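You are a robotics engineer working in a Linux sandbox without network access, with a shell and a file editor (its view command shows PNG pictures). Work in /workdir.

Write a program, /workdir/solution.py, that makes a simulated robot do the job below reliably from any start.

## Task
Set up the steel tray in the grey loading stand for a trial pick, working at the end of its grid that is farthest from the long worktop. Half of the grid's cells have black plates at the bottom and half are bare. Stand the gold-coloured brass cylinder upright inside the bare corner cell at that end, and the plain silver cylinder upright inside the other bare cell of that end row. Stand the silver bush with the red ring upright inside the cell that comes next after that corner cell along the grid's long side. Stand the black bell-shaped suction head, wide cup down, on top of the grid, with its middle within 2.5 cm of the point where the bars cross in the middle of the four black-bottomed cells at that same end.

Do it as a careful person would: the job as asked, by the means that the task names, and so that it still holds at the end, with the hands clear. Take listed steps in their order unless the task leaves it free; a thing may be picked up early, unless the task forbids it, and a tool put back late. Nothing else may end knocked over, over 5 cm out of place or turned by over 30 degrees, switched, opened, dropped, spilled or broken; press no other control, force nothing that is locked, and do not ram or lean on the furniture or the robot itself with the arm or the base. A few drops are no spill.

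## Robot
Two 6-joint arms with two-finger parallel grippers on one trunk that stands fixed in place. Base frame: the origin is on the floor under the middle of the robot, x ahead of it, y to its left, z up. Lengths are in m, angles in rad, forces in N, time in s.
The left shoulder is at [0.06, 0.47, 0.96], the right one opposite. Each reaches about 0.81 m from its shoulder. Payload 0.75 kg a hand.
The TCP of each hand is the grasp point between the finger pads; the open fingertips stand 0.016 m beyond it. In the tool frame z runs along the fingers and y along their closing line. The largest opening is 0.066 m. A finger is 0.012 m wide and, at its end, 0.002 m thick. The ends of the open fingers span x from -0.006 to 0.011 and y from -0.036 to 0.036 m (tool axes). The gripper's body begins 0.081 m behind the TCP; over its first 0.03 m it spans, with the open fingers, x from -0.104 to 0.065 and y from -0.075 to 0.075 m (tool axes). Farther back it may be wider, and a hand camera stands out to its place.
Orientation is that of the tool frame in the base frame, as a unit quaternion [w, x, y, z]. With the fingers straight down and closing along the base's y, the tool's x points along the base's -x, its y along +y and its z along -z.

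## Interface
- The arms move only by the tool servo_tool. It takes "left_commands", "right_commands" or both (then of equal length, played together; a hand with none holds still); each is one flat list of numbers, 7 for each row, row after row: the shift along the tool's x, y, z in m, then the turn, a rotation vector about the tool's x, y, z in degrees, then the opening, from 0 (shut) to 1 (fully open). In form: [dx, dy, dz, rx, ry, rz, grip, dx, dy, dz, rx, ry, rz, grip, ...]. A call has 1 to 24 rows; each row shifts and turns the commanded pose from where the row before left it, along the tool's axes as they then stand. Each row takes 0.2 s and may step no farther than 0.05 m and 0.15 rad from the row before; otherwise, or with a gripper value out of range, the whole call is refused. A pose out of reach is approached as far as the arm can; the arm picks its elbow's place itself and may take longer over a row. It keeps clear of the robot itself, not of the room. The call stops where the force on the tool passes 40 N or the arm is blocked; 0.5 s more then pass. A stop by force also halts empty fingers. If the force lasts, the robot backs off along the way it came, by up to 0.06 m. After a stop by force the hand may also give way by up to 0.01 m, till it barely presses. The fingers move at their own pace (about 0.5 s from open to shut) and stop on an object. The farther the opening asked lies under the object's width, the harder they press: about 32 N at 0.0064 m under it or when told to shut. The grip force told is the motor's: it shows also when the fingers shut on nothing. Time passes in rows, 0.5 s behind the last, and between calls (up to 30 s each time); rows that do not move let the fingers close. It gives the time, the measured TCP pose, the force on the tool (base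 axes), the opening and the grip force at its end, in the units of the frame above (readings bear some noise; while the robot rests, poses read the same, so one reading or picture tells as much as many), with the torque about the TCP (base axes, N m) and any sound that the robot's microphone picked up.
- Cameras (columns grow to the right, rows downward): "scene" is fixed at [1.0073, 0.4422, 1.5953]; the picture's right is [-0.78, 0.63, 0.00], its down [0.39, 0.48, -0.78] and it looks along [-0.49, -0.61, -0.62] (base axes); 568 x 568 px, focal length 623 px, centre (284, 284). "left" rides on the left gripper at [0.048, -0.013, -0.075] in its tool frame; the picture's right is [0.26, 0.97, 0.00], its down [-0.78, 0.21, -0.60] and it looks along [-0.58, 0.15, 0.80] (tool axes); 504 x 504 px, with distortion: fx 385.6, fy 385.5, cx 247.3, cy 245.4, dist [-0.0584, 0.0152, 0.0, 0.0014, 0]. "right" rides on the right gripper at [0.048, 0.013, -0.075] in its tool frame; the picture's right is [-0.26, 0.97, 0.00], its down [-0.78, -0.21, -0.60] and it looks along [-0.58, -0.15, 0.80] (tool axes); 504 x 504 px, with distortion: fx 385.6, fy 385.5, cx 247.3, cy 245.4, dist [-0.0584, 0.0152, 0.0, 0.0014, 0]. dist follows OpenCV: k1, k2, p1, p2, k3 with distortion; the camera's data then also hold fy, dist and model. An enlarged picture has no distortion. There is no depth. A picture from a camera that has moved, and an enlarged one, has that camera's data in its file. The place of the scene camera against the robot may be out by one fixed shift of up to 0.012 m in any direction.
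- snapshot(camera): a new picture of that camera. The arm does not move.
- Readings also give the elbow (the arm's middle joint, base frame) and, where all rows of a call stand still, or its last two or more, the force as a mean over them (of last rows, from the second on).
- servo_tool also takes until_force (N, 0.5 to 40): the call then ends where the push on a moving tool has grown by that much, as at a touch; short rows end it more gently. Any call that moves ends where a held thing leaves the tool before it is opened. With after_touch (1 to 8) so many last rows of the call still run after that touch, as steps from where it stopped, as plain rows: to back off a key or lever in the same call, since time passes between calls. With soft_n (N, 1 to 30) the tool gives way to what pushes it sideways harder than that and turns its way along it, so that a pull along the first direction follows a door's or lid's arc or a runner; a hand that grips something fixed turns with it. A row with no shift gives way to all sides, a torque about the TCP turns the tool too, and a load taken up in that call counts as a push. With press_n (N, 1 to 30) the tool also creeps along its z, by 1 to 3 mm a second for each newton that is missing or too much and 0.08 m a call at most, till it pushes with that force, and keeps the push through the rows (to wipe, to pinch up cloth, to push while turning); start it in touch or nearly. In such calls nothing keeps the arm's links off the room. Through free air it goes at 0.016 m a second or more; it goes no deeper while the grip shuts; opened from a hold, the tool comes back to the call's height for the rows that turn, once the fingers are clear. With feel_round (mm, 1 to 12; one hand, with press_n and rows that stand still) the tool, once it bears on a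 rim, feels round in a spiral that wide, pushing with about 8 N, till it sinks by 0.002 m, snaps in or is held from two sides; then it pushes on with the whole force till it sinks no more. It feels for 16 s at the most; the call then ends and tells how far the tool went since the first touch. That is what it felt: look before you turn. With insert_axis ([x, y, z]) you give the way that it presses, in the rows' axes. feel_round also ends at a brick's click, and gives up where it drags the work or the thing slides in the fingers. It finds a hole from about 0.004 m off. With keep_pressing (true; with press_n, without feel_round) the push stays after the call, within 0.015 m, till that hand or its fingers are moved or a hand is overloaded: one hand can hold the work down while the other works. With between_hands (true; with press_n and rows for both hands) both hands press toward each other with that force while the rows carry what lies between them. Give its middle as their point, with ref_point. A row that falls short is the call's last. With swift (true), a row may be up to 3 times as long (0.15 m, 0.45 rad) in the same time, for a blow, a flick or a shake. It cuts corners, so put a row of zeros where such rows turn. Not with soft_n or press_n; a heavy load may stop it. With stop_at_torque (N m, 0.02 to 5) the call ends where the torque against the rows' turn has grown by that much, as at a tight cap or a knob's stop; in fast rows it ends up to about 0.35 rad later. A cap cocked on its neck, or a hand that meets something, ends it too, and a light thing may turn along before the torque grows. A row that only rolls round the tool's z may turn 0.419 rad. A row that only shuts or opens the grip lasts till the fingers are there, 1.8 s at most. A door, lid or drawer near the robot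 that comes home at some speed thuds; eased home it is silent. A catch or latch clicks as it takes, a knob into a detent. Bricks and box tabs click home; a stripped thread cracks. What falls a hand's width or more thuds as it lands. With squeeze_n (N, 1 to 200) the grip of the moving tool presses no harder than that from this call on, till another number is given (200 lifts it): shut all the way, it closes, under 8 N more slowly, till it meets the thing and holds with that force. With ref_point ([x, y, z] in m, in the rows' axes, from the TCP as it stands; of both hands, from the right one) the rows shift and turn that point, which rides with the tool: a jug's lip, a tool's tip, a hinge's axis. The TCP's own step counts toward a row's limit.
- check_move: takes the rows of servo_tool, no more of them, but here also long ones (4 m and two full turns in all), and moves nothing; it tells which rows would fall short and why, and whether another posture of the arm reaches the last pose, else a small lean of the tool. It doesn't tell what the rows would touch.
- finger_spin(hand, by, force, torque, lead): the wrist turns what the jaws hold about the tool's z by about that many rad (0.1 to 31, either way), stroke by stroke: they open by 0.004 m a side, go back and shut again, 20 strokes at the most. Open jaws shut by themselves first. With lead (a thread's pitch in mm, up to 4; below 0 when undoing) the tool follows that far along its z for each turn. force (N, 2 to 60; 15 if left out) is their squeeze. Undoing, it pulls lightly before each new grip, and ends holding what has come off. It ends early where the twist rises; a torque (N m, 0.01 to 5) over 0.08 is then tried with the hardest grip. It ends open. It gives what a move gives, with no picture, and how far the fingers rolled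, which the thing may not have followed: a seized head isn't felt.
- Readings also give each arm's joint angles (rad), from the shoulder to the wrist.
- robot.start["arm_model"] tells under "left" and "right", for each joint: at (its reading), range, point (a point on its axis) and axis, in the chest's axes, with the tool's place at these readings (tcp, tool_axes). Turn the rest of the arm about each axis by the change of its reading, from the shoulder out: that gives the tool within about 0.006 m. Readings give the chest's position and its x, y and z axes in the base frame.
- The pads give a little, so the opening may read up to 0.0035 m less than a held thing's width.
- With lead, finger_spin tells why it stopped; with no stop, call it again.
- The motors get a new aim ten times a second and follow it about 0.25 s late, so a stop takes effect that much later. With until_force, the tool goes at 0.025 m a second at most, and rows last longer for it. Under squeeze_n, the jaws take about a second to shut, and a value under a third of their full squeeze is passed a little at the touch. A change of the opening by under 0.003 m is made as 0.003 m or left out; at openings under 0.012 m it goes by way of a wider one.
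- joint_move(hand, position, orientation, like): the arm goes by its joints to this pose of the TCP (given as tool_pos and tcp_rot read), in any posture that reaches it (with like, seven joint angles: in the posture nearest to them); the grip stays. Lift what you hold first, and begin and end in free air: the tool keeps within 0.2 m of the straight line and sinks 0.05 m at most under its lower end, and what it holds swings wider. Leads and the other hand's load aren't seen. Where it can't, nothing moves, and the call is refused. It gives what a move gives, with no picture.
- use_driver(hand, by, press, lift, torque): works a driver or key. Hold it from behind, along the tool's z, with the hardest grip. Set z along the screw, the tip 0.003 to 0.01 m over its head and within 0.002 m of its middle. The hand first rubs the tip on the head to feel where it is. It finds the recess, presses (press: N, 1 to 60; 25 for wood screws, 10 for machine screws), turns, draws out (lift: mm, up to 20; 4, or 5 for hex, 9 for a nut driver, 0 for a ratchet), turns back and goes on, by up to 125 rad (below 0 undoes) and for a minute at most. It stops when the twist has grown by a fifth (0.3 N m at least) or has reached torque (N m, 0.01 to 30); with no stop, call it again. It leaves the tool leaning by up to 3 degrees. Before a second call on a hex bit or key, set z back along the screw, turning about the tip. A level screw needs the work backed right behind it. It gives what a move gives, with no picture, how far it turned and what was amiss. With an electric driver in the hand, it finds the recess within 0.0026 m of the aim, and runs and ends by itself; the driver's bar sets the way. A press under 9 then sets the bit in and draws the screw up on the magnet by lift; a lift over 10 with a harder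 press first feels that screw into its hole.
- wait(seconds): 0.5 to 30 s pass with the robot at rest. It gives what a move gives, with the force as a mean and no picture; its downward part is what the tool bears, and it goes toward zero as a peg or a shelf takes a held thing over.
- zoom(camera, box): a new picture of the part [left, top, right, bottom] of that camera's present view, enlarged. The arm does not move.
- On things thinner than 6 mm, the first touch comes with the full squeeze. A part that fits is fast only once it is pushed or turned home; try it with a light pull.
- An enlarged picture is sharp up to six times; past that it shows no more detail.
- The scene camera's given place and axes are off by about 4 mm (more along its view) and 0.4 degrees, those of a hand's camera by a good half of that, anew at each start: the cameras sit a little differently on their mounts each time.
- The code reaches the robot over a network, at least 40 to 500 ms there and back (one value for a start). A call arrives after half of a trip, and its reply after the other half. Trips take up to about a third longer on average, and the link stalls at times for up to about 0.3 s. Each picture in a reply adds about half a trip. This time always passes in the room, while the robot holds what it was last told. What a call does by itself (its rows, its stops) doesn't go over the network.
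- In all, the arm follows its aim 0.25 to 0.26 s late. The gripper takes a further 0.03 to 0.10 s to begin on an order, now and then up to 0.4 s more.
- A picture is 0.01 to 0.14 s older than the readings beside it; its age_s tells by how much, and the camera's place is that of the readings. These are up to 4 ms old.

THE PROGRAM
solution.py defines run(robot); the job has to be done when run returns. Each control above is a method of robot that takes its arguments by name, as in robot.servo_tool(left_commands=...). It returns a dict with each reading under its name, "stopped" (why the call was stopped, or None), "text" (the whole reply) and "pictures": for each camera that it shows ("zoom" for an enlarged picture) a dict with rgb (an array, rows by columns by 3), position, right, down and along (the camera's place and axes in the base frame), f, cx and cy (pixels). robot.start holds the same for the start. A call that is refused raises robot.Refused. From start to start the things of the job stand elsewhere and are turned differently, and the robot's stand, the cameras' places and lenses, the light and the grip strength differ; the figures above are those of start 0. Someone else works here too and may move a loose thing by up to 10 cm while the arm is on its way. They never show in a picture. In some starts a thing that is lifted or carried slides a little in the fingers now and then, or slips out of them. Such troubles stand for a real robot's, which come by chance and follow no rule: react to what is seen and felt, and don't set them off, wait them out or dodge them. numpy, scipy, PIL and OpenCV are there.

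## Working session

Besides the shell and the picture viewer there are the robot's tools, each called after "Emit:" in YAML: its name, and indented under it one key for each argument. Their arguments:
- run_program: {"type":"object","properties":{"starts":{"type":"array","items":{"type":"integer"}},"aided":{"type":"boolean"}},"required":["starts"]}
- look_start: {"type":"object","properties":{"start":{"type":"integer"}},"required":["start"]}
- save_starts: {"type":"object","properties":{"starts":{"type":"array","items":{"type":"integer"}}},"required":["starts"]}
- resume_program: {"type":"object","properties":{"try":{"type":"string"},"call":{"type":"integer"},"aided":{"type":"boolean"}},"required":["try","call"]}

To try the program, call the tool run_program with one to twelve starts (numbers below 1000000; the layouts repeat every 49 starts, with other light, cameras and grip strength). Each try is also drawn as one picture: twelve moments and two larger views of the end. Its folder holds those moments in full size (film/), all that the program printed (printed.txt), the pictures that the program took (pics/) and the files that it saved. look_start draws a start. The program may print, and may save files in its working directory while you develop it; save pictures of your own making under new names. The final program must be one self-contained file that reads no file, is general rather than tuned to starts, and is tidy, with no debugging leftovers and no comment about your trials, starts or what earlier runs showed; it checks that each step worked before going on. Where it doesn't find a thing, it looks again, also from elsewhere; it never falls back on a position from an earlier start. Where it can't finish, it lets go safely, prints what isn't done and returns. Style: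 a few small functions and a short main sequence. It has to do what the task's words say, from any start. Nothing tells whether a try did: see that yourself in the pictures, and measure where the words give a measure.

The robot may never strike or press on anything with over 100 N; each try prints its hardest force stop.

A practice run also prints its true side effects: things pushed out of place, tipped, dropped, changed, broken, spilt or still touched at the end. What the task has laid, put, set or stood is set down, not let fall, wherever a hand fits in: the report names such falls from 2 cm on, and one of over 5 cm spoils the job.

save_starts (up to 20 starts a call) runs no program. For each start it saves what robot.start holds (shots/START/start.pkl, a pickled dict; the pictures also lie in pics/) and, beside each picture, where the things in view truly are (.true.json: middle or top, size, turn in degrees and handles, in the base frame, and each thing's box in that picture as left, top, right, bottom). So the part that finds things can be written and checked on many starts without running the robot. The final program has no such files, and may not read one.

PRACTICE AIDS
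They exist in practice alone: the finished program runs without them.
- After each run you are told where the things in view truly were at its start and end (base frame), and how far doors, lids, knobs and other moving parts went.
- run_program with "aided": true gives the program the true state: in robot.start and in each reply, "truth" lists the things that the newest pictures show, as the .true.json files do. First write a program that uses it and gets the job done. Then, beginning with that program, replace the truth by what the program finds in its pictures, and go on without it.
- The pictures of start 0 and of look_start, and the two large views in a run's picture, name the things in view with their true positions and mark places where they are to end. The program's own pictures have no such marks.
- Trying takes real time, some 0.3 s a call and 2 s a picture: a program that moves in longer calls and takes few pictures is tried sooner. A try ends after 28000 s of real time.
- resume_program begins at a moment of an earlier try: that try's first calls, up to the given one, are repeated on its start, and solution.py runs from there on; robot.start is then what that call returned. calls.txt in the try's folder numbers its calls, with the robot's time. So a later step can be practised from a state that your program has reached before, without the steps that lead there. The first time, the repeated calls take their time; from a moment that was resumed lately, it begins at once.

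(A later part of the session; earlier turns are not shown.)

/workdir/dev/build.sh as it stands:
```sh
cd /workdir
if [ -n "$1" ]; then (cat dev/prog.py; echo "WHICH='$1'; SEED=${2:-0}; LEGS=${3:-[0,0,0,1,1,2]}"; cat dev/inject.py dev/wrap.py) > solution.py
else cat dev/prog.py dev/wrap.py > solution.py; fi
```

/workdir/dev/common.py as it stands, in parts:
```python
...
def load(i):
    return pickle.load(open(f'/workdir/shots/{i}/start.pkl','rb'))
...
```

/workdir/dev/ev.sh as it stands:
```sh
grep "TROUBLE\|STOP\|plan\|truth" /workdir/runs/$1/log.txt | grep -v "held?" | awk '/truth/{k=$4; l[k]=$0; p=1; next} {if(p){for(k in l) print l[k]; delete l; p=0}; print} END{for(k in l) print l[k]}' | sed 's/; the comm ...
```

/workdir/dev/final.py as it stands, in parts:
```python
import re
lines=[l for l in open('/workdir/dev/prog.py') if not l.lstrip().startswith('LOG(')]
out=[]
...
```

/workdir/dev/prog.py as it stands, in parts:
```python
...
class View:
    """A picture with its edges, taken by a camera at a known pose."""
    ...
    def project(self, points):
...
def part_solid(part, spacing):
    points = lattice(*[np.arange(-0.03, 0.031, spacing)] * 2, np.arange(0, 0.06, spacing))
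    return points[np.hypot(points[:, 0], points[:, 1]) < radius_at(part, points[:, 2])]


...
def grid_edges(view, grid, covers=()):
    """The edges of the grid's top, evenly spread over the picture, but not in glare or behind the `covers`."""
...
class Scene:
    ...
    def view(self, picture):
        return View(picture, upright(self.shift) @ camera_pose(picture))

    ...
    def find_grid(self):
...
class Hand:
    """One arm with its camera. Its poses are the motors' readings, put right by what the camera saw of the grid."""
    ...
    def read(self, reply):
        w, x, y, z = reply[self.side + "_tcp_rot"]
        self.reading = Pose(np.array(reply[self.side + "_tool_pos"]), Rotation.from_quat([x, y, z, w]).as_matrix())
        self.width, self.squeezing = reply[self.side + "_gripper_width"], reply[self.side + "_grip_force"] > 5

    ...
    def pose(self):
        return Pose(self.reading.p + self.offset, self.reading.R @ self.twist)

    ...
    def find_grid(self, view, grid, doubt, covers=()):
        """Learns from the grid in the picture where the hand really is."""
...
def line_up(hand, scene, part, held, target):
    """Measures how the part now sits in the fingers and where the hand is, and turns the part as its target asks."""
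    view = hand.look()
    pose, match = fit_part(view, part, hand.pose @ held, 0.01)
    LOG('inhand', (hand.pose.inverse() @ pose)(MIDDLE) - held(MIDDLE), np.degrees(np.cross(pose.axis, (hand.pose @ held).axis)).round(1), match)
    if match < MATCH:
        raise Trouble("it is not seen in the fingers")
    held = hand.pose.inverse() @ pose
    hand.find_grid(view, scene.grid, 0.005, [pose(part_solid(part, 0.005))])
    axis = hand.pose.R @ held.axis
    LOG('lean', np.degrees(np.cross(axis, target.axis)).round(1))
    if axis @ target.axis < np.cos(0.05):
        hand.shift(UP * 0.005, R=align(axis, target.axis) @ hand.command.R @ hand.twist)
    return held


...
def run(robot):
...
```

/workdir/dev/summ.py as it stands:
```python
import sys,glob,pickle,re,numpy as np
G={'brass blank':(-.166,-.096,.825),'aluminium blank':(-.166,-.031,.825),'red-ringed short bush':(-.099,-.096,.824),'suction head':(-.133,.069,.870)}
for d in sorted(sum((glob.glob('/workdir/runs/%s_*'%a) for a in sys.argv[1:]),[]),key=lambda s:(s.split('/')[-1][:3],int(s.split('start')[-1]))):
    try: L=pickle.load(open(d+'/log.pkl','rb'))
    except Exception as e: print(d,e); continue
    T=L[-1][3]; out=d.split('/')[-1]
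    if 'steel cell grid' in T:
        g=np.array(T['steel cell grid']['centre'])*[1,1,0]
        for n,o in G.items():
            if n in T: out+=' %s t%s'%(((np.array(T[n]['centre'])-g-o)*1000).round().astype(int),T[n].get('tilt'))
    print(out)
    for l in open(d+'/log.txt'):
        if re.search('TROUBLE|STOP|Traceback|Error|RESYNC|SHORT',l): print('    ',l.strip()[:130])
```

Emit:
run_program:
  starts: [121,122,123,124,125,126,127,128,129,130,131,132]
  aided: true

```text
start 121: the program ran to its end; ended at 278 s after 193 calls; force stops 0; side effects: none; picture: runs/032_start121/film.png
truly, at the start (base frame, m): red-ringed short bush middle [0.44, -0.287, 0.889], turned -77.0 degrees; second outer open grid cell top [0.599, -0.098, 0.795], turned 90.0 degrees; aluminium blank middle [0.507, -0.265, 0.89], turned 114.0 degrees; first inner open grid cell top [0.532, -0.033, 0.795], turned 90.0 degrees; brass blank middle [0.339, -0.256, 0.89], turned -151.0 degrees; first outer open grid cell top [0.532, -0.098, 0.795], turned 90.0 degrees; suction head middle [0.458, 0.253, 0.89], turned 39.0 degrees; steel cell grid middle [0.698, -0.002, 0.817], turned 90.0 degrees; vent button middle [0.458, 0.253, 0.922], slid to -0.0 (shut 0.0, open 0.003); black nest plate middle [0.599, 0.063, 0.8], turned 90.0 degrees
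truly, at the end (base frame, m): red-ringed short bush middle [0.601, -0.096, 0.824], turned -77.0 degrees; second outer open grid cell top [0.599, -0.098, 0.795], turned 90.0 degrees; aluminium blank middle [0.532, -0.031, 0.825], turned 134.0 degrees; first inner open grid cell top [0.532, -0.033, 0.795], turned 90.0 degrees; brass blank middle [0.532, -0.095, 0.825], turned -150.0 degrees; first outer open grid cell top [0.532, -0.098, 0.795], turned 90.0 degrees; suction head middle [0.568, 0.06, 0.87], turned 29.0 degrees; steel cell grid middle [0.698, -0.002, 0.817], turned 90.0 degrees
truly, parts that move: vent button slides from 0 (shut) to 3 (open) mm: -0 at the start, -0 to -0 on the way, -0 at the end; sliding carrier plate slides from 0 (shut) to 240 (open) mm: 0 at the start, 0 to 0 on the way, 0 at the end

start 122: the program ran to its end; ended at 242 s after 193 calls; force stops 0; side effects: none; picture: runs/032_start122/film.png
truly, at the start (base frame, m): red-ringed short bush middle [0.475, -0.296, 0.889], turned -25.0 degrees; aluminium blank middle [0.608, -0.341, 0.89], turned -45.0 degrees; brass blank middle [0.312, -0.209, 0.89], turned 62.0 degrees; suction head middle [0.477, 0.22, 0.89], turned -93.0 degrees; steel cell grid middle [0.698, -0.052, 0.817], turned 90.0 degrees; vent button middle [0.477, 0.22, 0.922], slid to -0.0 (shut 0.0, open 0.003); black nest plate middle [0.599, 0.013, 0.8], turned 90.0 degrees
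truly, at the end (base frame, m): red-ringed short bush middle [0.601, -0.142, 0.824], turned -16.0 degrees; aluminium blank middle [0.533, -0.076, 0.825], turned -16.0 degrees; brass blank middle [0.535, -0.145, 0.825], turned 42.0 degrees; suction head middle [0.57, 0.014, 0.87], turned -93.0 degrees; steel cell grid middle [0.697, -0.05, 0.817], turned 90.0 degrees
truly, parts that move: vent button slides from 0 (shut) to 3 (open) mm: -0 at the start, -0 to -0 on the way, -0 at the end; sliding carrier plate slides from 0 (shut) to 240 (open) mm: 0 at the start, 0 to 0 on the way, 0 at the end

start 123: the program ran to its end; ended at 270 s after 200 calls; force stops 0; side effects: none; picture: runs/032_start123/film.png
truly, at the start (base frame, m): red-ringed short bush middle [0.413, -0.274, 0.889], turned -139.0 degrees; second outer open grid cell top [0.599, -0.098, 0.795], turned 90.0 degrees; aluminium blank middle [0.643, -0.239, 0.89], turned 74.0 degrees; first inner open grid cell top [0.532, -0.033, 0.795], turned 90.0 degrees; brass blank middle [0.338, -0.174, 0.89], turned 108.0 degrees; first outer open grid cell top [0.532, -0.098, 0.795], turned 90.0 degrees; suction head middle [0.533, 0.268, 0.89], turned -141.0 degrees; steel cell grid middle [0.698, -0.002, 0.817], turned 90.0 degrees; vent button middle [0.533, 0.268, 0.922], slid to -0.0 (shut 0.0, open 0.003); black nest plate middle [0.599, 0.063, 0.8], turned 90.0 degrees
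truly, at the end (base frame, m): red-ringed short bush middle [0.6, -0.097, 0.824], turned -136.0 degrees; second outer open grid cell top [0.599, -0.098, 0.795], turned 90.0 degrees; aluminium blank middle [0.533, -0.033, 0.825], turned 94.0 degrees; brass blank middle [0.532, -0.096, 0.825], turned 98.0 degrees; first outer open grid cell top [0.532, -0.098, 0.795], turned 90.0 degrees; suction head middle [0.569, 0.059, 0.87], turned -159.0 degrees; steel cell grid middle [0.699, -0.002, 0.817], turned 90.0 degrees
truly, parts that move: vent button slides from 0 (shut) to 3 (open) mm: -0 at the start, -0 to -0 on the way, -0 at the end; sliding carrier plate slides from 0 (shut) to 240 (open) mm: 0 at the start, 0 to 0 on the way, 0 at the end

start 124: the program ran to its end; ended at 249 s after 190 calls; force stops 0; side effects: none; picture: runs/032_start124/film.png
truly, at the start (base frame, m): red-ringed short bush middle [0.426, -0.291, 0.889], turned 114.0 degrees; second outer open grid cell top [0.599, -0.098, 0.795], turned 90.0 degrees; aluminium blank middle [0.514, -0.251, 0.89], turned -20.0 degrees; first inner open grid cell top [0.532, -0.033, 0.795], turned 90.0 degrees; brass blank middle [0.345, -0.203, 0.89], turned 71.0 degrees; first outer open grid cell top [0.532, -0.098, 0.795], turned 90.0 degrees; suction head middle [0.43, 0.247, 0.89], turned -179.0 degrees; steel cell grid middle [0.698, -0.002, 0.817], turned 90.0 degrees; vent button middle [0.43, 0.247, 0.922], slid to -0.0 (shut 0.0, open 0.003); black nest plate middle [0.599, 0.063, 0.8], turned 90.0 degrees
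truly, at the end (base frame, m): red-ringed short bush middle [0.6, -0.097, 0.824], turned 125.0 degrees; second outer open grid cell top [0.599, -0.098, 0.795], turned 90.0 degrees; aluminium blank middle [0.533, -0.032, 0.825], turned -10.0 degrees; first inner open grid cell top [0.532, -0.033, 0.795], turned 90.0 degrees; brass blank middle [0.533, -0.097, 0.825], turned 71.0 degrees; first outer open grid cell top [0.532, -0.098, 0.795], turned 90.0 degrees; suction head middle [0.569, 0.06, 0.87], turned 172.0 degrees; steel cell grid middle [0.698, -0.002, 0.817], turned 90.0 degrees
truly, parts that move: vent button slides from 0 (shut) to 3 (open) mm: -0 at the start, -0 to -0 on the way, -0 at the end; sliding carrier plate slides from 0 (shut) to 240 (open) mm: 0 at the start, 0 to 0 on the way, 0 at the end

start 125: the program ran to its end; ended at 495 s after 292 calls; force stops 0; side effects: none; picture: runs/032_start125/film.png
truly, at the start (base frame, m): red-ringed short bush middle [0.479, -0.251, 0.889], turned -160.0 degrees; second outer open grid cell top [0.599, -0.098, 0.795], turned 90.0 degrees; aluminium blank middle [0.539, -0.265, 0.89], turned 158.0 degrees; first inner open grid cell top [0.532, -0.033, 0.795], turned 90.0 degrees; brass blank middle [0.378, -0.251, 0.89], turned 99.0 degrees; first outer open grid cell top [0.532, -0.098, 0.795], turned 90.0 degrees; suction head middle [0.47, 0.288, 0.89], turned -179.0 degrees; steel cell grid middle [0.698, -0.002, 0.817], turned 90.0 degrees; vent button middle [0.47, 0.288, 0.922], slid to -0.0 (shut 0.0, open 0.003); black nest plate middle [0.599, 0.063, 0.8], turned 90.0 degrees
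truly, at the end (base frame, m): red-ringed short bush middle [0.6, -0.097, 0.824], turned -150.0 degrees; second outer open grid cell top [0.599, -0.098, 0.795], turned 90.0 degrees; aluminium blank middle [0.532, -0.03, 0.825], turned 177.0 degrees; brass blank middle [0.532, -0.097, 0.825], turned 107.0 degrees; first outer open grid cell top [0.532, -0.098, 0.795], turned 90.0 degrees; suction head middle [0.565, 0.064, 0.87], turned 153.0 degrees; steel cell grid middle [0.698, -0.002, 0.817], turned 90.0 degrees
truly, parts that move: vent button slides from 0 (shut) to 3 (open) mm: -0 at the start, -0 to -0 on the way, -0 at the end; sliding carrier plate slides from 0 (shut) to 240 (open) mm: 0 at the start, 0 to 0 on the way, 0 at the end

start 126: the program ran to its end; ended at 291 s after 195 calls; force stops 0; side effects: none; picture: runs/032_start126/film.png
truly, at the start (base frame, m): red-ringed short bush middle [0.483, -0.27, 0.889], turned 12.0 degrees; second outer open grid cell top [0.599, -0.098, 0.795], turned 90.0 degrees; aluminium blank middle [0.627, -0.268, 0.89], turned -142.0 degrees; brass blank middle [0.408, -0.261, 0.89], turned -173.0 degrees; suction head middle [0.494, 0.275, 0.89], turned 33.0 degrees; steel cell grid middle [0.698, -0.001, 0.817], turned 90.0 degrees; vent button middle [0.494, 0.275, 0.922], slid to -0.0 (shut 0.0, open 0.003); black nest plate middle [0.599, 0.064, 0.8], turned 90.0 degrees
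truly, at the end (base frame, m): red-ringed short bush middle [0.601, -0.098, 0.824], turned 22.0 degrees; second outer open grid cell top [0.599, -0.098, 0.795], turned 90.0 degrees; aluminium blank middle [0.535, -0.032, 0.825], turned -122.0 degrees; brass blank middle [0.533, -0.097, 0.825], turned -164.0 degrees; first outer open grid cell top [0.532, -0.098, 0.795], turned 90.0 degrees; suction head middle [0.567, 0.064, 0.87], turned 23.0 degrees; steel cell grid middle [0.697, -0.002, 0.817], turned 90.0 degrees
truly, parts that move: vent button slides from 0 (shut) to 3 (open) mm: -0 at the start, -0 to -0 on the way, -0 at the end; sliding carrier plate slides from 0 (shut) to 240 (open) mm: 0 at the start, 0 to 0 on the way, 0 at the end

start 127: the program ran to its end; ended at 252 s after 183 calls; force stops 0; side effects: none; picture: runs/032_start127/film.png
truly, at the start (base frame, m): red-ringed short bush middle [0.5, -0.299, 0.889], turned -111.0 degrees; second outer open grid cell top [0.599, -0.098, 0.795], turned 90.0 degrees; aluminium blank middle [0.646, -0.266, 0.89], turned -114.0 degrees; first inner open grid cell top [0.532, -0.033, 0.795], turned 90.0 degrees; brass blank middle [0.314, -0.173, 0.89], turned -106.0 degrees; first outer open grid cell top [0.532, -0.098, 0.795], turned 90.0 degrees; suction head middle [0.566, 0.249, 0.89], turned 76.0 degrees; steel cell grid middle [0.698, -0.002, 0.817], turned 90.0 degrees; vent button middle [0.566, 0.249, 0.922], slid to -0.0 (shut 0.0, open 0.003); black nest plate middle [0.599, 0.063, 0.8], turned 90.0 degrees
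truly, at the end (base frame, m): red-ringed short bush middle [0.599, -0.096, 0.824], turned -101.0 degrees; second outer open grid cell top [0.599, -0.098, 0.795], turned 90.0 degrees; aluminium blank middle [0.534, -0.031, 0.825], turned -94.0 degrees; first inner open grid cell top [0.532, -0.033, 0.795], turned 90.0 degrees; brass blank middle [0.532, -0.098, 0.825], turned -115.0 degrees; first outer open grid cell top [0.532, -0.098, 0.795], turned 90.0 degrees; suction head middle [0.569, 0.061, 0.87], turned 57.0 degrees; steel cell grid middle [0.698, -0.001, 0.817], turned 90.0 degrees
truly, parts that move: vent button slides from 0 (shut) to 3 (open) mm: -0 at the start, -0 to -0 on the way, -0 at the end; sliding carrier plate slides from 0 (shut) to 240 (open) mm: 0 at the start, 0 to 0 on the way, 0 at the end

start 128: the program ran to its end; ended at 326 s after 196 calls; force stops 0; side effects: none; picture: runs/032_start128/film.png
truly, at the start (base frame, m): red-ringed short bush middle [0.432, -0.25, 0.889], turned -133.0 degrees; second outer open grid cell top [0.599, -0.098, 0.795], turned 90.0 degrees; aluminium blank middle [0.653, -0.3, 0.89], turned 7.0 degrees; first inner open grid cell top [0.532, -0.033, 0.795], turned 90.0 degrees; brass blank middle [0.29, -0.282, 0.89], turned -82.0 degrees; first outer open grid cell top [0.532, -0.098, 0.795], turned 90.0 degrees; suction head middle [0.564, 0.271, 0.89], turned 178.0 degrees; steel cell grid middle [0.698, -0.001, 0.817], turned 90.0 degrees; vent button middle [0.564, 0.271, 0.922], slid to -0.0 (shut 0.0, open 0.003); black nest plate middle [0.599, 0.064, 0.8], turned 90.0 degrees
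truly, at the end (base frame, m): red-ringed short bush middle [0.601, -0.097, 0.824], turned -134.0 degrees; second outer open grid cell top [0.599, -0.098, 0.795], turned 90.0 degrees; aluminium blank middle [0.534, -0.031, 0.825], turned 27.0 degrees; first inner open grid cell top [0.532, -0.033, 0.795], turned 90.0 degrees; brass blank middle [0.532, -0.098, 0.825], turned -80.0 degrees; first outer open grid cell top [0.532, -0.098, 0.795], turned 90.0 degrees; suction head middle [0.568, 0.06, 0.87], turned 159.0 degrees; steel cell grid middle [0.697, -0.002, 0.817], turned 90.0 degrees
truly, parts that move: vent button slides from 0 (shut) to 3 (open) mm: -0 at the start, -0 to -0 on the way, -0 at the end; sliding carrier plate slides from 0 (shut) to 240 (open) mm: 0 at the start, 0 to 0 on the way, 0 at the end

start 129: the program ran to its end; ended at 240 s after 188 calls; force stops 0; side effects: none; picture: runs/032_start129/film.png
truly, at the start (base frame, m): red-ringed short bush middle [0.507, -0.297, 0.889], turned -152.0 degrees; second outer open grid cell top [0.599, -0.148, 0.795], turned 90.0 degrees; aluminium blank middle [0.684, -0.316, 0.89], turned 55.0 degrees; first inner open grid cell top [0.532, -0.083, 0.795], turned 90.0 degrees; brass blank middle [0.358, -0.302, 0.89], turned -128.0 degrees; first outer open grid cell top [0.532, -0.148, 0.795], turned 90.0 degrees; suction head middle [0.521, 0.21, 0.89], turned -11.0 degrees; steel cell grid middle [0.698, -0.051, 0.817], turned 90.0 degrees; vent button middle [0.521, 0.21, 0.922], slid to -0.0 (shut 0.0, open 0.003); black nest plate middle [0.599, 0.014, 0.8], turned 90.0 degrees
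truly, at the end (base frame, m): red-ringed short bush middle [0.604, -0.149, 0.824], turned -142.0 degrees; second outer open grid cell top [0.599, -0.148, 0.795], turned 90.0 degrees; aluminium blank middle [0.538, -0.083, 0.825], turned 84.0 degrees; first inner open grid cell top [0.532, -0.083, 0.795], turned 90.0 degrees; brass blank middle [0.534, -0.149, 0.825], turned -127.0 degrees; first outer open grid cell top [0.532, -0.148, 0.795], turned 90.0 degrees; suction head middle [0.568, 0.01, 0.87], turned -21.0 degrees; steel cell grid middle [0.697, -0.053, 0.817], turned 90.0 degrees
truly, parts that move: vent button slides from 0 (shut) to 3 (open) mm: -0 at the start, -0 to -0 on the way, -0 at the end; sliding carrier plate slides from 0 (shut) to 240 (open) mm: 0 at the start, 0 to 0 on the way, 0 at the end

start 130: the program ran to its end; ended at 290 s after 185 calls; force stops 0; side effects: none; picture: runs/032_start130/film.png
truly, at the start (base frame, m): red-ringed short bush middle [0.545, -0.247, 0.889], turned 107.0 degrees; second outer open grid cell top [0.599, -0.098, 0.795], turned 90.0 degrees; aluminium blank middle [0.642, -0.268, 0.89], turned -9.0 degrees; first inner open grid cell top [0.532, -0.033, 0.795], turned 90.0 degrees; brass blank middle [0.319, -0.231, 0.89], turned 55.0 degrees; first outer open grid cell top [0.532, -0.098, 0.795], turned 90.0 degrees; suction head middle [0.478, 0.284, 0.89], turned -21.0 degrees; steel cell grid middle [0.698, -0.002, 0.817], turned 90.0 degrees; vent button middle [0.478, 0.284, 0.922], slid to -0.0 (shut 0.0, open 0.003); black nest plate middle [0.599, 0.063, 0.8], turned 90.0 degrees
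truly, at the end (base frame, m): red-ringed short bush middle [0.6, -0.094, 0.824], turned 127.0 degrees; second outer open grid cell top [0.599, -0.098, 0.795], turned 90.0 degrees; aluminium blank middle [0.534, -0.029, 0.825], turned 11.0 degrees; brass blank middle [0.534, -0.096, 0.825], turned 54.0 degrees; first outer open grid cell top [0.532, -0.098, 0.795], turned 90.0 degrees; suction head middle [0.569, 0.062, 0.87], turned -40.0 degrees; steel cell grid middle [0.697, -0.001, 0.817], turned 90.0 degrees
truly, parts that move: vent button slides from 0 (shut) to 3 (open) mm: -0 at the start, -0 to -0 on the way, -0 at the end; sliding carrier plate slides from 0 (shut) to 240 (open) mm: 0 at the start, 0 to 0 on the way, 0 at the end

start 131: the program ran to its end; ended at 607 s after 290 calls; force stops 0; side effects: none; picture: runs/032_start131/film.png
truly, at the start (base frame, m): red-ringed short bush middle [0.377, -0.229, 0.889], turned 134.0 degrees; second outer open grid cell top [0.599, -0.048, 0.795], turned 90.0 degrees; aluminium blank middle [0.53, -0.204, 0.89], turned -135.0 degrees; first inner open grid cell top [0.532, 0.017, 0.795], turned 90.0 degrees; brass blank middle [0.303, -0.132, 0.89], turned -5.0 degrees; first outer open grid cell top [0.532, -0.048, 0.795], turned 90.0 degrees; suction head middle [0.571, 0.314, 0.89], turned -127.0 degrees; steel cell grid middle [0.698, 0.048, 0.817], turned 90.0 degrees; vent button middle [0.571, 0.314, 0.922], slid to -0.0 (shut 0.0, open 0.003); black nest plate middle [0.599, 0.113, 0.8], turned 90.0 degrees
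truly, at the end (base frame, m): red-ringed short bush middle [0.602, -0.045, 0.824], turned 121.0 degrees; second outer open grid cell top [0.599, -0.048, 0.795], turned 90.0 degrees; aluminium blank middle [0.537, 0.018, 0.825], turned -104.0 degrees; brass blank middle [0.533, -0.046, 0.825], turned -14.0 degrees; first outer open grid cell top [0.532, -0.048, 0.795], turned 90.0 degrees; suction head middle [0.568, 0.113, 0.87], turned -91.0 degrees; steel cell grid middle [0.698, 0.048, 0.817], turned 90.0 degrees
truly, parts that move: vent button slides from 0 (shut) to 3 (open) mm: -0 at the start, -0 to -0 on the way, -0 at the end; sliding carrier plate slides from 0 (shut) to 240 (open) mm: 0 at the start, 0 to 0 on the way, 0 at the end

start 132: the program ran to its end; ended at 318 s after 220 calls; force stops 0; side effects: none; picture: runs/032_start132/film.png
truly, at the start (base frame, m): red-ringed short bush middle [0.458, -0.239, 0.889], turned 7.0 degrees; second outer open grid cell top [0.599, -0.098, 0.795], turned 90.0 degrees; aluminium blank middle [0.702, -0.299, 0.89], turned 166.0 degrees; brass blank middle [0.335, -0.24, 0.89], turned -160.0 degrees; suction head middle [0.482, 0.27, 0.89], turned 95.0 degrees; steel cell grid middle [0.698, -0.002, 0.817], turned 90.0 degrees; vent button middle [0.482, 0.27, 0.922], slid to -0.0 (shut 0.0, open 0.003); black nest plate middle [0.599, 0.063, 0.8], turned 90.0 degrees
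truly, at the end (base frame, m): red-ringed short bush middle [0.605, -0.097, 0.824], turned 8.0 degrees; second outer open grid cell top [0.599, -0.098, 0.795], turned 90.0 degrees; aluminium blank middle [0.536, -0.03, 0.825], turned -167.0 degrees; brass blank middle [0.534, -0.096, 0.825], turned -164.0 degrees; suction head middle [0.568, 0.064, 0.87], turned 86.0 degrees; steel cell grid middle [0.697, -0.001, 0.817], turned 90.0 degrees
truly, parts that move: vent button slides from 0 (shut) to 3 (open) mm: -0 at the start, -0 to -0 on the way, -0 at the end; sliding carrier plate slides from 0 (shut) to 240 (open) mm: 0 at the start, 0 to 0 on the way, 0 at the end; gauge carriage slides from 0 (shut) to 85 (open) mm: 0 at the start, 0 to 0 on the way, 0 at the end; gauge plunger slides from 0 (shut) to 25 (open) mm: -0 at the start, -0 to -0 on the way, -0 at the end
```

```bash
cd /workdir; python dev/summ.py 032 | grep -v "held?\|TROUBLE stopped" | cut -c1-100; for s in 125 131; do echo == $s; sh dev/ev.sh 032_start$s | cut -c1-130; done
```

```text
032_start121 [0 3 0] t0 [0 2 0] t0 [2 2 0] t0 [ 3 -7  0] t0
032_start122 [4 1 0] t0 [2 5 0] t0 [3 4 0] t0 [ 6 -5  0] t0
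032_start123 [-1  2  0] t0 [0 0 0] t0 [0 1 0] t0 [ 3 -8  0] t0
032_start124 [1 1 0] t0 [1 1 0] t0 [1 1 0] t0 [ 4 -7  0] t0
032_start125 [0 1 0] t0 [0 3 0] t0 [1 1 0] t0 [ 0 -3  0] t0
     167.9 #119 TROUBLE it slides in the fingers
     170.3 #119 STOP stopped in row 1 (right hand): the held thing left the tool; the commanded pose
     170.3 #120 SHORT []
     272.7 #194 STOP stopped in row 4 (left hand): the held thing left the tool; the commanded pose 
     272.7 #195 SHORT []
032_start126 [2 1 0] t0 [4 1 0] t0 [3 0 0] t0 [ 3 -3  0] t0
032_start127 [ 0 -1  0] t0 [2 1 0] t0 [0 1 0] t0 [ 4 -7  0] t0
032_start128 [1 0 0] t0 [3 2 0] t0 [3 1 0] t0 [ 4 -7  0] t0
     37.6 #17 TROUBLE it is not where it was expected
032_start129 [3 0 0] t0 [7 1 0] t0 [6 0 0] t0 [ 4 -6  0] t0
032_start130 [3 1 0] t0 [3 3 0] t0 [2 3 0] t0 [ 5 -6  0] t0
032_start131 [1 2 0] t0 [5 1 0] t0 [3 3 0] t0 [ 3 -4  0] t0
     88.8 #62 TROUBLE it is not where it was expected
     238.9 #172 STOP stopped in row 4 (left hand): the held thing left the tool; the commanded pose 
     238.9 #173 SHORT []
032_start132 [3 1 0] t0 [5 2 0] t0 [7 0 0] t0 [ 4 -4  0] t0
     239.8 #162 STOP stopped in row 4 (left hand): the held thing left the tool; the commanded pose 
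     239.8 #163 SHORT []
== 125
 27.4 #16 plan 0.6471 0.05 22 pick [ 0.31 0.17 -0.93] [-0.81 -0.47 -0.35] to [ 0.527 -0.101 0.795] [ 0. -0. 1.] [ 0.29 0.24 -0.93]
 76.4 #48 truth brass bla [0.53, -0.099, 0.826] 0
 88.8 #63 plan 1.045 0.05 28 pick [ 0.43 0.15 -0.89] [-0.83 -0.31 -0.46] to [ 0.527 -0.036 0.795] [0. 0. 1.] [ 0.36 0.3 -0.88]
 132.2 #91 truth aluminium [0.53, -0.031, 0.825] 1
 144.8 #106 plan 0.8638 0.0515 32 pick [ 0.46 0.25 -0.85] [-0.74 -0.43 -0.52] to [ 0.593 -0.101 0.795] [0. 0. 1.] [ 0.41 0.34 -0.8
 167.9 #117 truth red-ringe [0.478, -0.25, 0.89] 1
 167.9 #119 TROUBLE it slides in the fingers
 170.3 #119 STOP stopped in row 1 (right hand): the held thing left the tool
 178.0 #131 plan 0.8489 0.0515 32 pick [ 0.46 0.25 -0.85] [-0.73 -0.43 -0.53] to [ 0.593 -0.101 0.795] [0. 0. 1.] [ 0.41 0.34 -0.8
 222.1 #159 truth red-ringe [0.599, -0.098, 0.824] 2
 245.8 #178 plan 0.9659 0.049 34 pick [ 0.52 -0.21 -0.82] [-0.78 0.26 -0.56] to [0.56 0.062 0.84 ] [ 0. -0. 1.] [ 0.43 -0.36 -0.83
 272.7 #194 truth suction h [0.584, 0.249, 0.888] 89
 272.7 #194 STOP stopped in row 4 (left hand): the held thing left the tool
 272.7 #195 TROUBLE stopped in row 4 (left hand): the held thing left the tool
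 362.5 #218 plan 5.077 0.008 114 pick [ 0.28 -0.22 -0.93] [-0.85 0.39 -0.35] to [0.513 0.295 0.888] [-0.34 -0.94 0. ] [-0.14 -0.38
 404.7 #237 truth suction h [0.505, 0.275, 0.889] 93
 424.9 #253 plan 3.174 0.049 46 pick [ 0.35 0.63 -0.69] [0.1 0.71 0.7 ] to [0.56 0.062 0.84 ] [0. 0. 1.] [ 0.55 -0.46 -0.69]
 477.8 #278 truth suction h [0.564, 0.065, 0.871] 1
== 131
 24.9 #14 plan 0.8248 0.05 28 pick [ 0.28 0.34 -0.9 ] [-0.58 -0.69 -0.44] to [ 0.528 -0.055 0.795] [0. 0. 1.] [ 0.36 0.3 -0.88]
 68.2 #45 truth brass bla [0.532, -0.047, 0.825] 0
 78.8 #59 plan 1.138 0.05 40 pick [ 0.55 0.31 -0.78] [-0.67 -0.39 -0.63] to [0.528 0.01 0.795] [-0. -0. 1.] [ 0.41 0.49 -0.77]
 88.8 #61 truth aluminium [0.468, -0.212, 0.89] 0
 88.8 #62 TROUBLE it is not where it was expected
 90.7 #62 truth aluminium [0.438, -0.216, 0.89] 0
 94.3 #71 plan 1.352 0.05 40 pick [ 0.6 0.21 -0.77] [-0.72 -0.27 -0.63] to [0.528 0.01 0.795] [-0. -0. 1.] [ 0.41 0.49 -0.77]
 141.6 #100 truth aluminium [0.535, 0.017, 0.825] 1
 153.6 #115 plan 1.449 0.0515 42 pick [ 0.43 0.5 -0.75] [-0.48 -0.58 -0.66] to [ 0.595 -0.055 0.795] [0. 0. 1.] [ 0.51 0.43 -0.74]
 194.4 #141 truth red-ringe [0.601, -0.046, 0.824] 1
 216.0 #159 plan 0.5469 0.049 22 pick [ 0.35 -0.15 -0.92] [-0.87 0.31 -0.38] to [0.562 0.108 0.84 ] [ 0. -0. 1.] [ 0.29 -0.24 -0.9
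 238.9 #172 truth suction h [0.561, 0.146, 0.867] 91
 238.9 #172 STOP stopped in row 4 (left hand): the held thing left the tool
 238.9 #173 TROUBLE stopped in row 4 (left hand): the held thing left the tool
 368.7 #199 plan 4.229 0.049 50 pick [ 0.59 0.48 -0.65] [0.01 0.8 0.6 ] to [0.562 0.108 0.84 ] [ 0. -0. 1.] [ 0.72 -0.26 -0.64]
 419.0 #227 truth suction h [0.59, 0.133, 0.87] 0
 551.2 #253 plan 0.2951 0.049 26 pick [ 0.38 -0.21 -0.9 ] [-0.78 0.46 -0.44] to [0.562 0.108 0.84 ] [-0. -0. 1.] [ 0.34 -0.28 -0.9
 592.5 #277 truth suction h [0.568, 0.114, 0.87] 1
```

```bash
cd /workdir && awk '$1>368 && $1<425' runs/032_start131/log.txt | grep -v "recognise\|change" | cut -c1-120 | tail -32; awk '$1>419 && $1<552' runs/032_start131/log.txt | grep -c recognise;  awk '$1>419 && $1<552' runs/032_start131/log.txt | grep "change\|recognise" | awk '/change/ || $(NF-1)*$NF>0.3' | cut -c1-120 | head -40
```

```text
 394.4 #207 sight suction head [ 0.9 -0.4 -0.4] [-1.7  0.6  2.2] 0.4709
 394.4 #207 held [0.9 1.  0.5] 0.0554
 397.3 #208    truth suction h [0.566, 0.15, 0.879] 89
 398.1 #209    truth suction h [0.567, 0.149, 0.883] 89
 398.1 #211 sight suction head [ 0.1 -0.2  0.2] [ 0.3 -0.1 -0. ] 0.4822
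 400.6 #211    truth suction h [0.571, 0.148, 0.931] 88
 401.4 #212    truth suction h [0.57, 0.15, 0.935] 88
 405.2 #213    truth suction h [0.567, 0.128, 0.919] 14
 405.2 #214 carry [-0.1 -3.5  5.6] [0.565 0.118 0.938] -0.01817
 406.4 #214    truth suction h [0.579, 0.134, 0.91] 3
 406.4 #215 carry [ 1.4  3.4 13.2] [0.561 0.107 0.921] -0.009051
 406.4 #216 inhand [ 0.1 -1.1  0.3] [-0.6 -1.9 -0. ] 0.4817
 406.4 #216 grid [ -5.7  -0.5 -13.9] [-1.   0.4 -0.5] 0.3296 197
 406.4 #216 lean [-1.2 -2.6 -0. ]
 409.0 #216    truth suction h [0.582, 0.135, 0.91] 3
 409.8 #217    truth suction h [0.581, 0.133, 0.909] 3
 409.8 #218 down [ 0.1 -0.1 34.5] 0.029 -0.01031
 411.0 #218    truth suction h [0.583, 0.132, 0.91] 5
 411.0 #219 down [ 0.9 -1.2 33.4] 0.017 0.006056
 412.4 #219    truth suction h [0.585, 0.133, 0.887] 6
 412.4 #220 down [ 0.6 -0.7  9. ] 0.005 0.01007
 413.2 #220    truth suction h [0.586, 0.133, 0.885] 6
 413.2 #221 touch [0.56  0.108 0.903] 0.01097
 414.0 #221    truth suction h [0.585, 0.133, 0.881] 6
 414.0 #222 touch [0.559 0.109 0.898] 0.01037
 414.8 #222    truth suction h [0.586, 0.133, 0.877] 6
 414.8 #223 touch [0.56  0.109 0.894] 0.01017
 415.6 #223    truth suction h [0.586, 0.133, 0.873] 6
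 415.6 #224 touch [0.56  0.108 0.889] 0.009769
 416.4 #225 touch [0.56  0.108 0.889] 0.01317
 417.2 #226 touch [0.561 0.108 0.888] 0.01627
 419.0 #227    truth suction h [0.59, 0.133, 0.87] 0
80
 426.7 #235 recognise brass cylinder [ 0.527 -0.055  0.825] [0.02 0.01 1.  ] 0.7927 1
 426.7 #236 recognise silver cylinder [0.531 0.01  0.825] [0.01 0.02 1.  ] 0.7993 1
 426.7 #237 recognise red-ringed bush [ 0.597 -0.054  0.825] [0.   0.02 1.  ] 0.3984 1
 426.7 #242 change [0.545 0.103 0.825] 0.9156
 426.7 #243 recognise suction head [0.57  0.092 0.83 ] [ 0.   -0.1   0.99] 0.4016 1
 426.7 #243 recognise suction head [0.575 0.109 0.801] [0.15 0.14 0.98] 0.3848 1
 426.7 #243 recognise suction head [0.588 0.131 0.876] [ 0.01 -0.    1.  ] 0.6592 1
 426.7 #243 recognise suction head [0.571 0.1   0.808] [0.3  0.65 0.7 ] 0.3243 1
 426.7 #243 recognise suction head [0.584 0.121 0.818] [0.06 0.19 0.98] 0.3619 1
 426.7 #243 change [0.56  0.143 0.87 ] 0.9148
 426.7 #244 recognise suction head [0.539 0.158 0.847] [ 0.01 -0.7   0.71] 0.3895 1
 426.7 #244 recognise suction head [0.558 0.148 0.839] [-0.04  0.73 -0.69] 0.3139 1
 426.7 #244 recognise suction head [0.588 0.133 0.878] [ 0. -0.  1.] 0.6683 1
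 426.7 #244 recognise suction head [0.541 0.158 0.846] [ 0.01 -0.7   0.71] 0.3886 1
 426.7 #244 recognise suction head [0.563 0.158 0.852] [-0.02  0.76 -0.65] 0.3349 1
 426.7 #244 recognise suction head [0.588 0.133 0.878] [ 0. -0.  1.] 0.6657 1
 426.7 #244 change [0.555 0.053 0.825] 0.8494
 426.7 #245 recognise suction head [0.56  0.065 0.801] [-0.05 -0.15  0.99] 0.4444 1
 426.7 #245 recognise suction head [0.586 0.056 0.803] [0.35 0.94 0.03] 0.36 1
 426.7 #245 recognise suction head [0.56  0.063 0.798] [-0.05 -0.15  0.99] 0.4456 1
 426.7 #245 recognise suction head [0.586 0.056 0.803] [0.35 0.94 0.04] 0.3657 1
 426.7 #245 change [0.565 0.093 0.87 ] 0.7777
 426.7 #246 recognise suction head [0.587 0.129 0.874] [0.01 0.   1.  ] 0.6726 1
 426.7 #246 recognise suction head [0.571 0.095 0.868] [0.31 0.65 0.69] 0.3633 1
 426.7 #246 recognise suction head [0.588 0.133 0.878] [ 0. -0.  1.] 0.6797 1
 426.7 #246 recognise suction head [0.571 0.095 0.868] [0.32 0.65 0.69] 0.3204 1
 426.7 #246 change [0.55  0.153 0.825] 0.7696
 426.7 #247 recognise suction head [0.54  0.158 0.846] [ 0.01 -0.7   0.71] 0.3889 1
 426.7 #247 recognise suction head [0.57  0.146 0.831] [ 0.02 -0.72  0.69] 0.3115 1
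 426.7 #247 recognise suction head [0.564 0.15  0.836] [ 0.06  0.78 -0.62] 0.3073 1
 426.7 #247 recognise suction head [0.543 0.158 0.846] [ 0.01 -0.7   0.71] 0.3598 1
 426.7 #247 recognise suction head [0.541 0.158 0.846] [ 0.01 -0.7   0.71] 0.3901 1
 426.7 #247 recognise suction head [0.585 0.146 0.835] [ 0.    0.75 -0.66] 0.3823 1
 426.7 #247 change [0.57  0.188 0.86 ] 0.7369
 426.7 #248 recognise suction head [0.567 0.175 0.864] [-0.   -0.76  0.64] 0.4635 1
 426.7 #248 recognise suction head [0.561 0.178 0.867] [-0.   -0.76  0.64] 0.4615 1
 426.7 #248 recognise suction head [0.575 0.174 0.865] [ 0.05  0.76 -0.65] 0.3424 1
 426.7 #248 recognise suction head [0.579 0.17  0.857] [ 0.   -0.76  0.64] 0.4602 1
 426.7 #248 recognise suction head [0.567 0.175 0.863] [-0.   -0.76  0.64] 0.462 1
 426.7 #248 recognise suction head [0.575 0.172 0.862] [ 0.05  0.76 -0.64] 0.3036 1
```

```bash
cd /workdir && python - <<'E'
s=open('dev/prog.py').read()
def rep(a,b):
    global s
    assert s.count(a)==1,a
    s=s.replace(a,b)
rep('''    hand.find_grid(view, scene.grid, 0.005, [pose(part_solid(part, 0.005))])
''','''    for doubt in (0.005, 0.012):
        if hand.find_grid(view, scene.grid, doubt, [pose(part_solid(part, 0.005))]):
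            break
''')
open('dev/prog.py','w').write(s)
E
cat > dev/replay.py <<'E'
# feeds a logged try back to the present program: replay.py RUN LASTCALL [FIRSTPRINTED]
import sys,glob,pickle,numpy as np,cv2,prog
d='/workdir/runs/'+sys.argv[1]; L=pickle.load(open(d+'/log.pkl','rb')); last=int(sys.argv[2]); first=int(sys.argv[3]) if len(sys.argv)>3 else last
files=sorted(glob.glob(d+'/pics/*.png'))
for n,k,r,T in L:
    for c in sorted(r.get('pictures',{})):
        f=files.pop(0); assert f.endswith(c+'.png'),(f,c); r['pictures'][c]['file']=f
class End(BaseException): pass
class Rob:
    Refused=KeyError; i=0
    def get(s):
        r=L[s.i][2]; r.setdefault('text','')
        for p in r.get('pictures',{}).values(): p['rgb']=cv2.imread(p['file'])[...,::-1].copy()
        return r
    def __init__(s): s.start=s.get()
    def __getattr__(s,n):
        def f(**k):
            s.i+=1
            if s.i>last: raise End
            if L[s.i][0]!=n: print('diverged',s.i,n,L[s.i][0]); raise End
            return s.get()
        return f
R=Rob()
def LOG(*a):
    if R.i>=first: print('#%d'%(R.i+1),*[((x*1000).round(1) if np.abs(x).max()<.09 else x.round(3)) if isinstance(x,np.ndarray) else x for x in a])
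prog.LOG=LOG
try: prog.run(R)
except End: pass
E
cd dev && time python replay.py 032_start131 215; cd ..; grep -h " grid " runs/02[5-9]*/log.txt runs/03*/log.txt | grep -v "scene grid" | awk '{print $(NF-1)}' | sort -n | awk '{a[NR]=$1} END{print NR, a[1],a[2],a[3],a[4],a[5],a[6],a[8],a[int(NR/10)],a[int(NR/2)]}'
```

```text
#216 inhand [ 0.1 -1.1  0.3] [-0.6 -1.9 -0. ] 0.48168513
#216 grid [ -5.7  -0.5 -13.9] [-1.   0.4 -0.5] 0.32956228 197
#216 grid [-36.4   6.5 -10.8] [-3.9 -2.  -0.3] 0.49916473 197
#216 lean [-2.6  0.1  0. ]
230 0.2172 0.3296 0.3694 0.4125 0.4149 0.4188 0.4229 0.4735 0.5717
real	3m35.990s
user	3m30.347s
sys	0m3.799s
```

```bash
cd /workdir/dev && cat > d8.py <<'E'
import sys,pickle,prog,numpy as np
orig=prog.Hand.find_grid; saved=[]
def spy(self,view,grid,doubt,covers=()):
    saved.append((dict((k,v) for k,v in self.__dict__.items() if k!='robot'),view.picture,view.camera,grid,doubt,covers)); pickle.dump(saved[-2:],open('/tmp/fg.pkl','wb'))
    return orig(self,view,grid,doubt,covers)
prog.Hand.find_grid=spy
exec(open('replay.py').read())
E
python d8.py 032_start131 215 >/dev/null; cat > d9.py <<'E'
import pickle,prog,cv2,numpy as np; from prog import *
prog.LOG=lambda *a:print(*[np.round(x,4) if isinstance(x,np.ndarray) else x for x in a])
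st,pic,cam,grid,doubt,covers=pickle.load(open('/tmp/fg.pkl','rb'))[0]
ims=[]
for d in (0,0.008,0.012):
    h=Hand.__new__(Hand); h.__dict__.update(st); v=View(pic,cam)
    if d: h.find_grid(v,grid,d,covers)
    im=cv2.resize(pic['rgb'][...,::-1],None,fx=1,fy=1).copy()
    for u in v.project(grid(grid_edges(v,grid)[0])): cv2.circle(im,tuple(int(x) for x in u),1,(0,0,255),-1)
    ims.append(im)
cv2.imwrite('../view/a.png',np.hstack(ims))
E
python d9.py
```

```text
grid [-0.0162  0.002  -0.0157] [-0.4 -0.3 -0.6] 0.36436027 197
grid [-0.0364  0.0065 -0.0108] [-3.9 -2.  -0.3] 0.49916473 197
```

View /workdir/view/a.png

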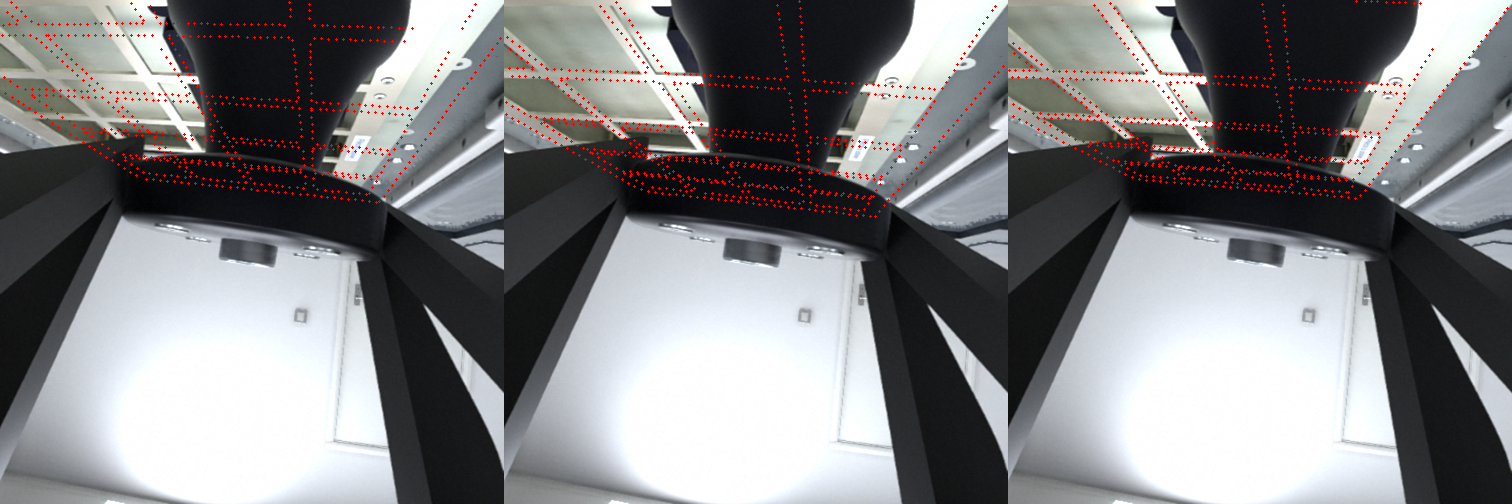

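```bash
cd /workdir && python - <<'E'
s=open('dev/prog.py').read()
b='''    hand.find_grid(view, scene.grid, 0.005, [pose(part_solid(part, 0.005))])
'''
a='''    for doubt in (0.005, 0.012):
        if hand.find_grid(view, scene.grid, doubt, [pose(part_solid(part, 0.005))]):
            break
'''
assert a in s
open('dev/prog.py','w').write(s.replace(a,b))
E
cp dev/prog.py dev/prog_v5.py; cat dev/inject.py; sh dev/build.sh
```

```text
# ---- development only: drop each part once on its way
_DROPPED=set(); _ARM={}; _RNG=[]
_carry=carry
def carry(hand, scene, part, held, plan):
    if not _RNG: _RNG.append(np.random.default_rng(int(abs(hand.robot.start['left_tool_pos'][0])*1e5)+SEED))
    if part.name not in _DROPPED and part.name[1] in WHICH:
        _DROPPED.add(part.name); _ARM.update(n=int(_RNG[0].choice(LEGS)),t=Terrain(scene.grid,{}))
    try: _carry(hand, scene, part, held, plan)
    finally: _ARM.clear()
_servo=Hand.servo
def servo(self, rows, **how):
    if _ARM and _ARM['t'].height(self.aim[None])[0]<RIM_Z-0.005:
        _ARM['n']-=1
        if _ARM['n']<0:
            k=int(_RNG[0].integers(0,len(rows)))
            rows=[r[:6]+[min(1,(self.width+0.004)/0.066) if i>=k else 0] for i,r in enumerate(rows)]
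            _ARM.clear(); _servo(self,rows); self.opening=FULL_OPENING
            raise Trouble('injected drop')
    return _servo(self,rows,**how)
Hand.servo=servo
```

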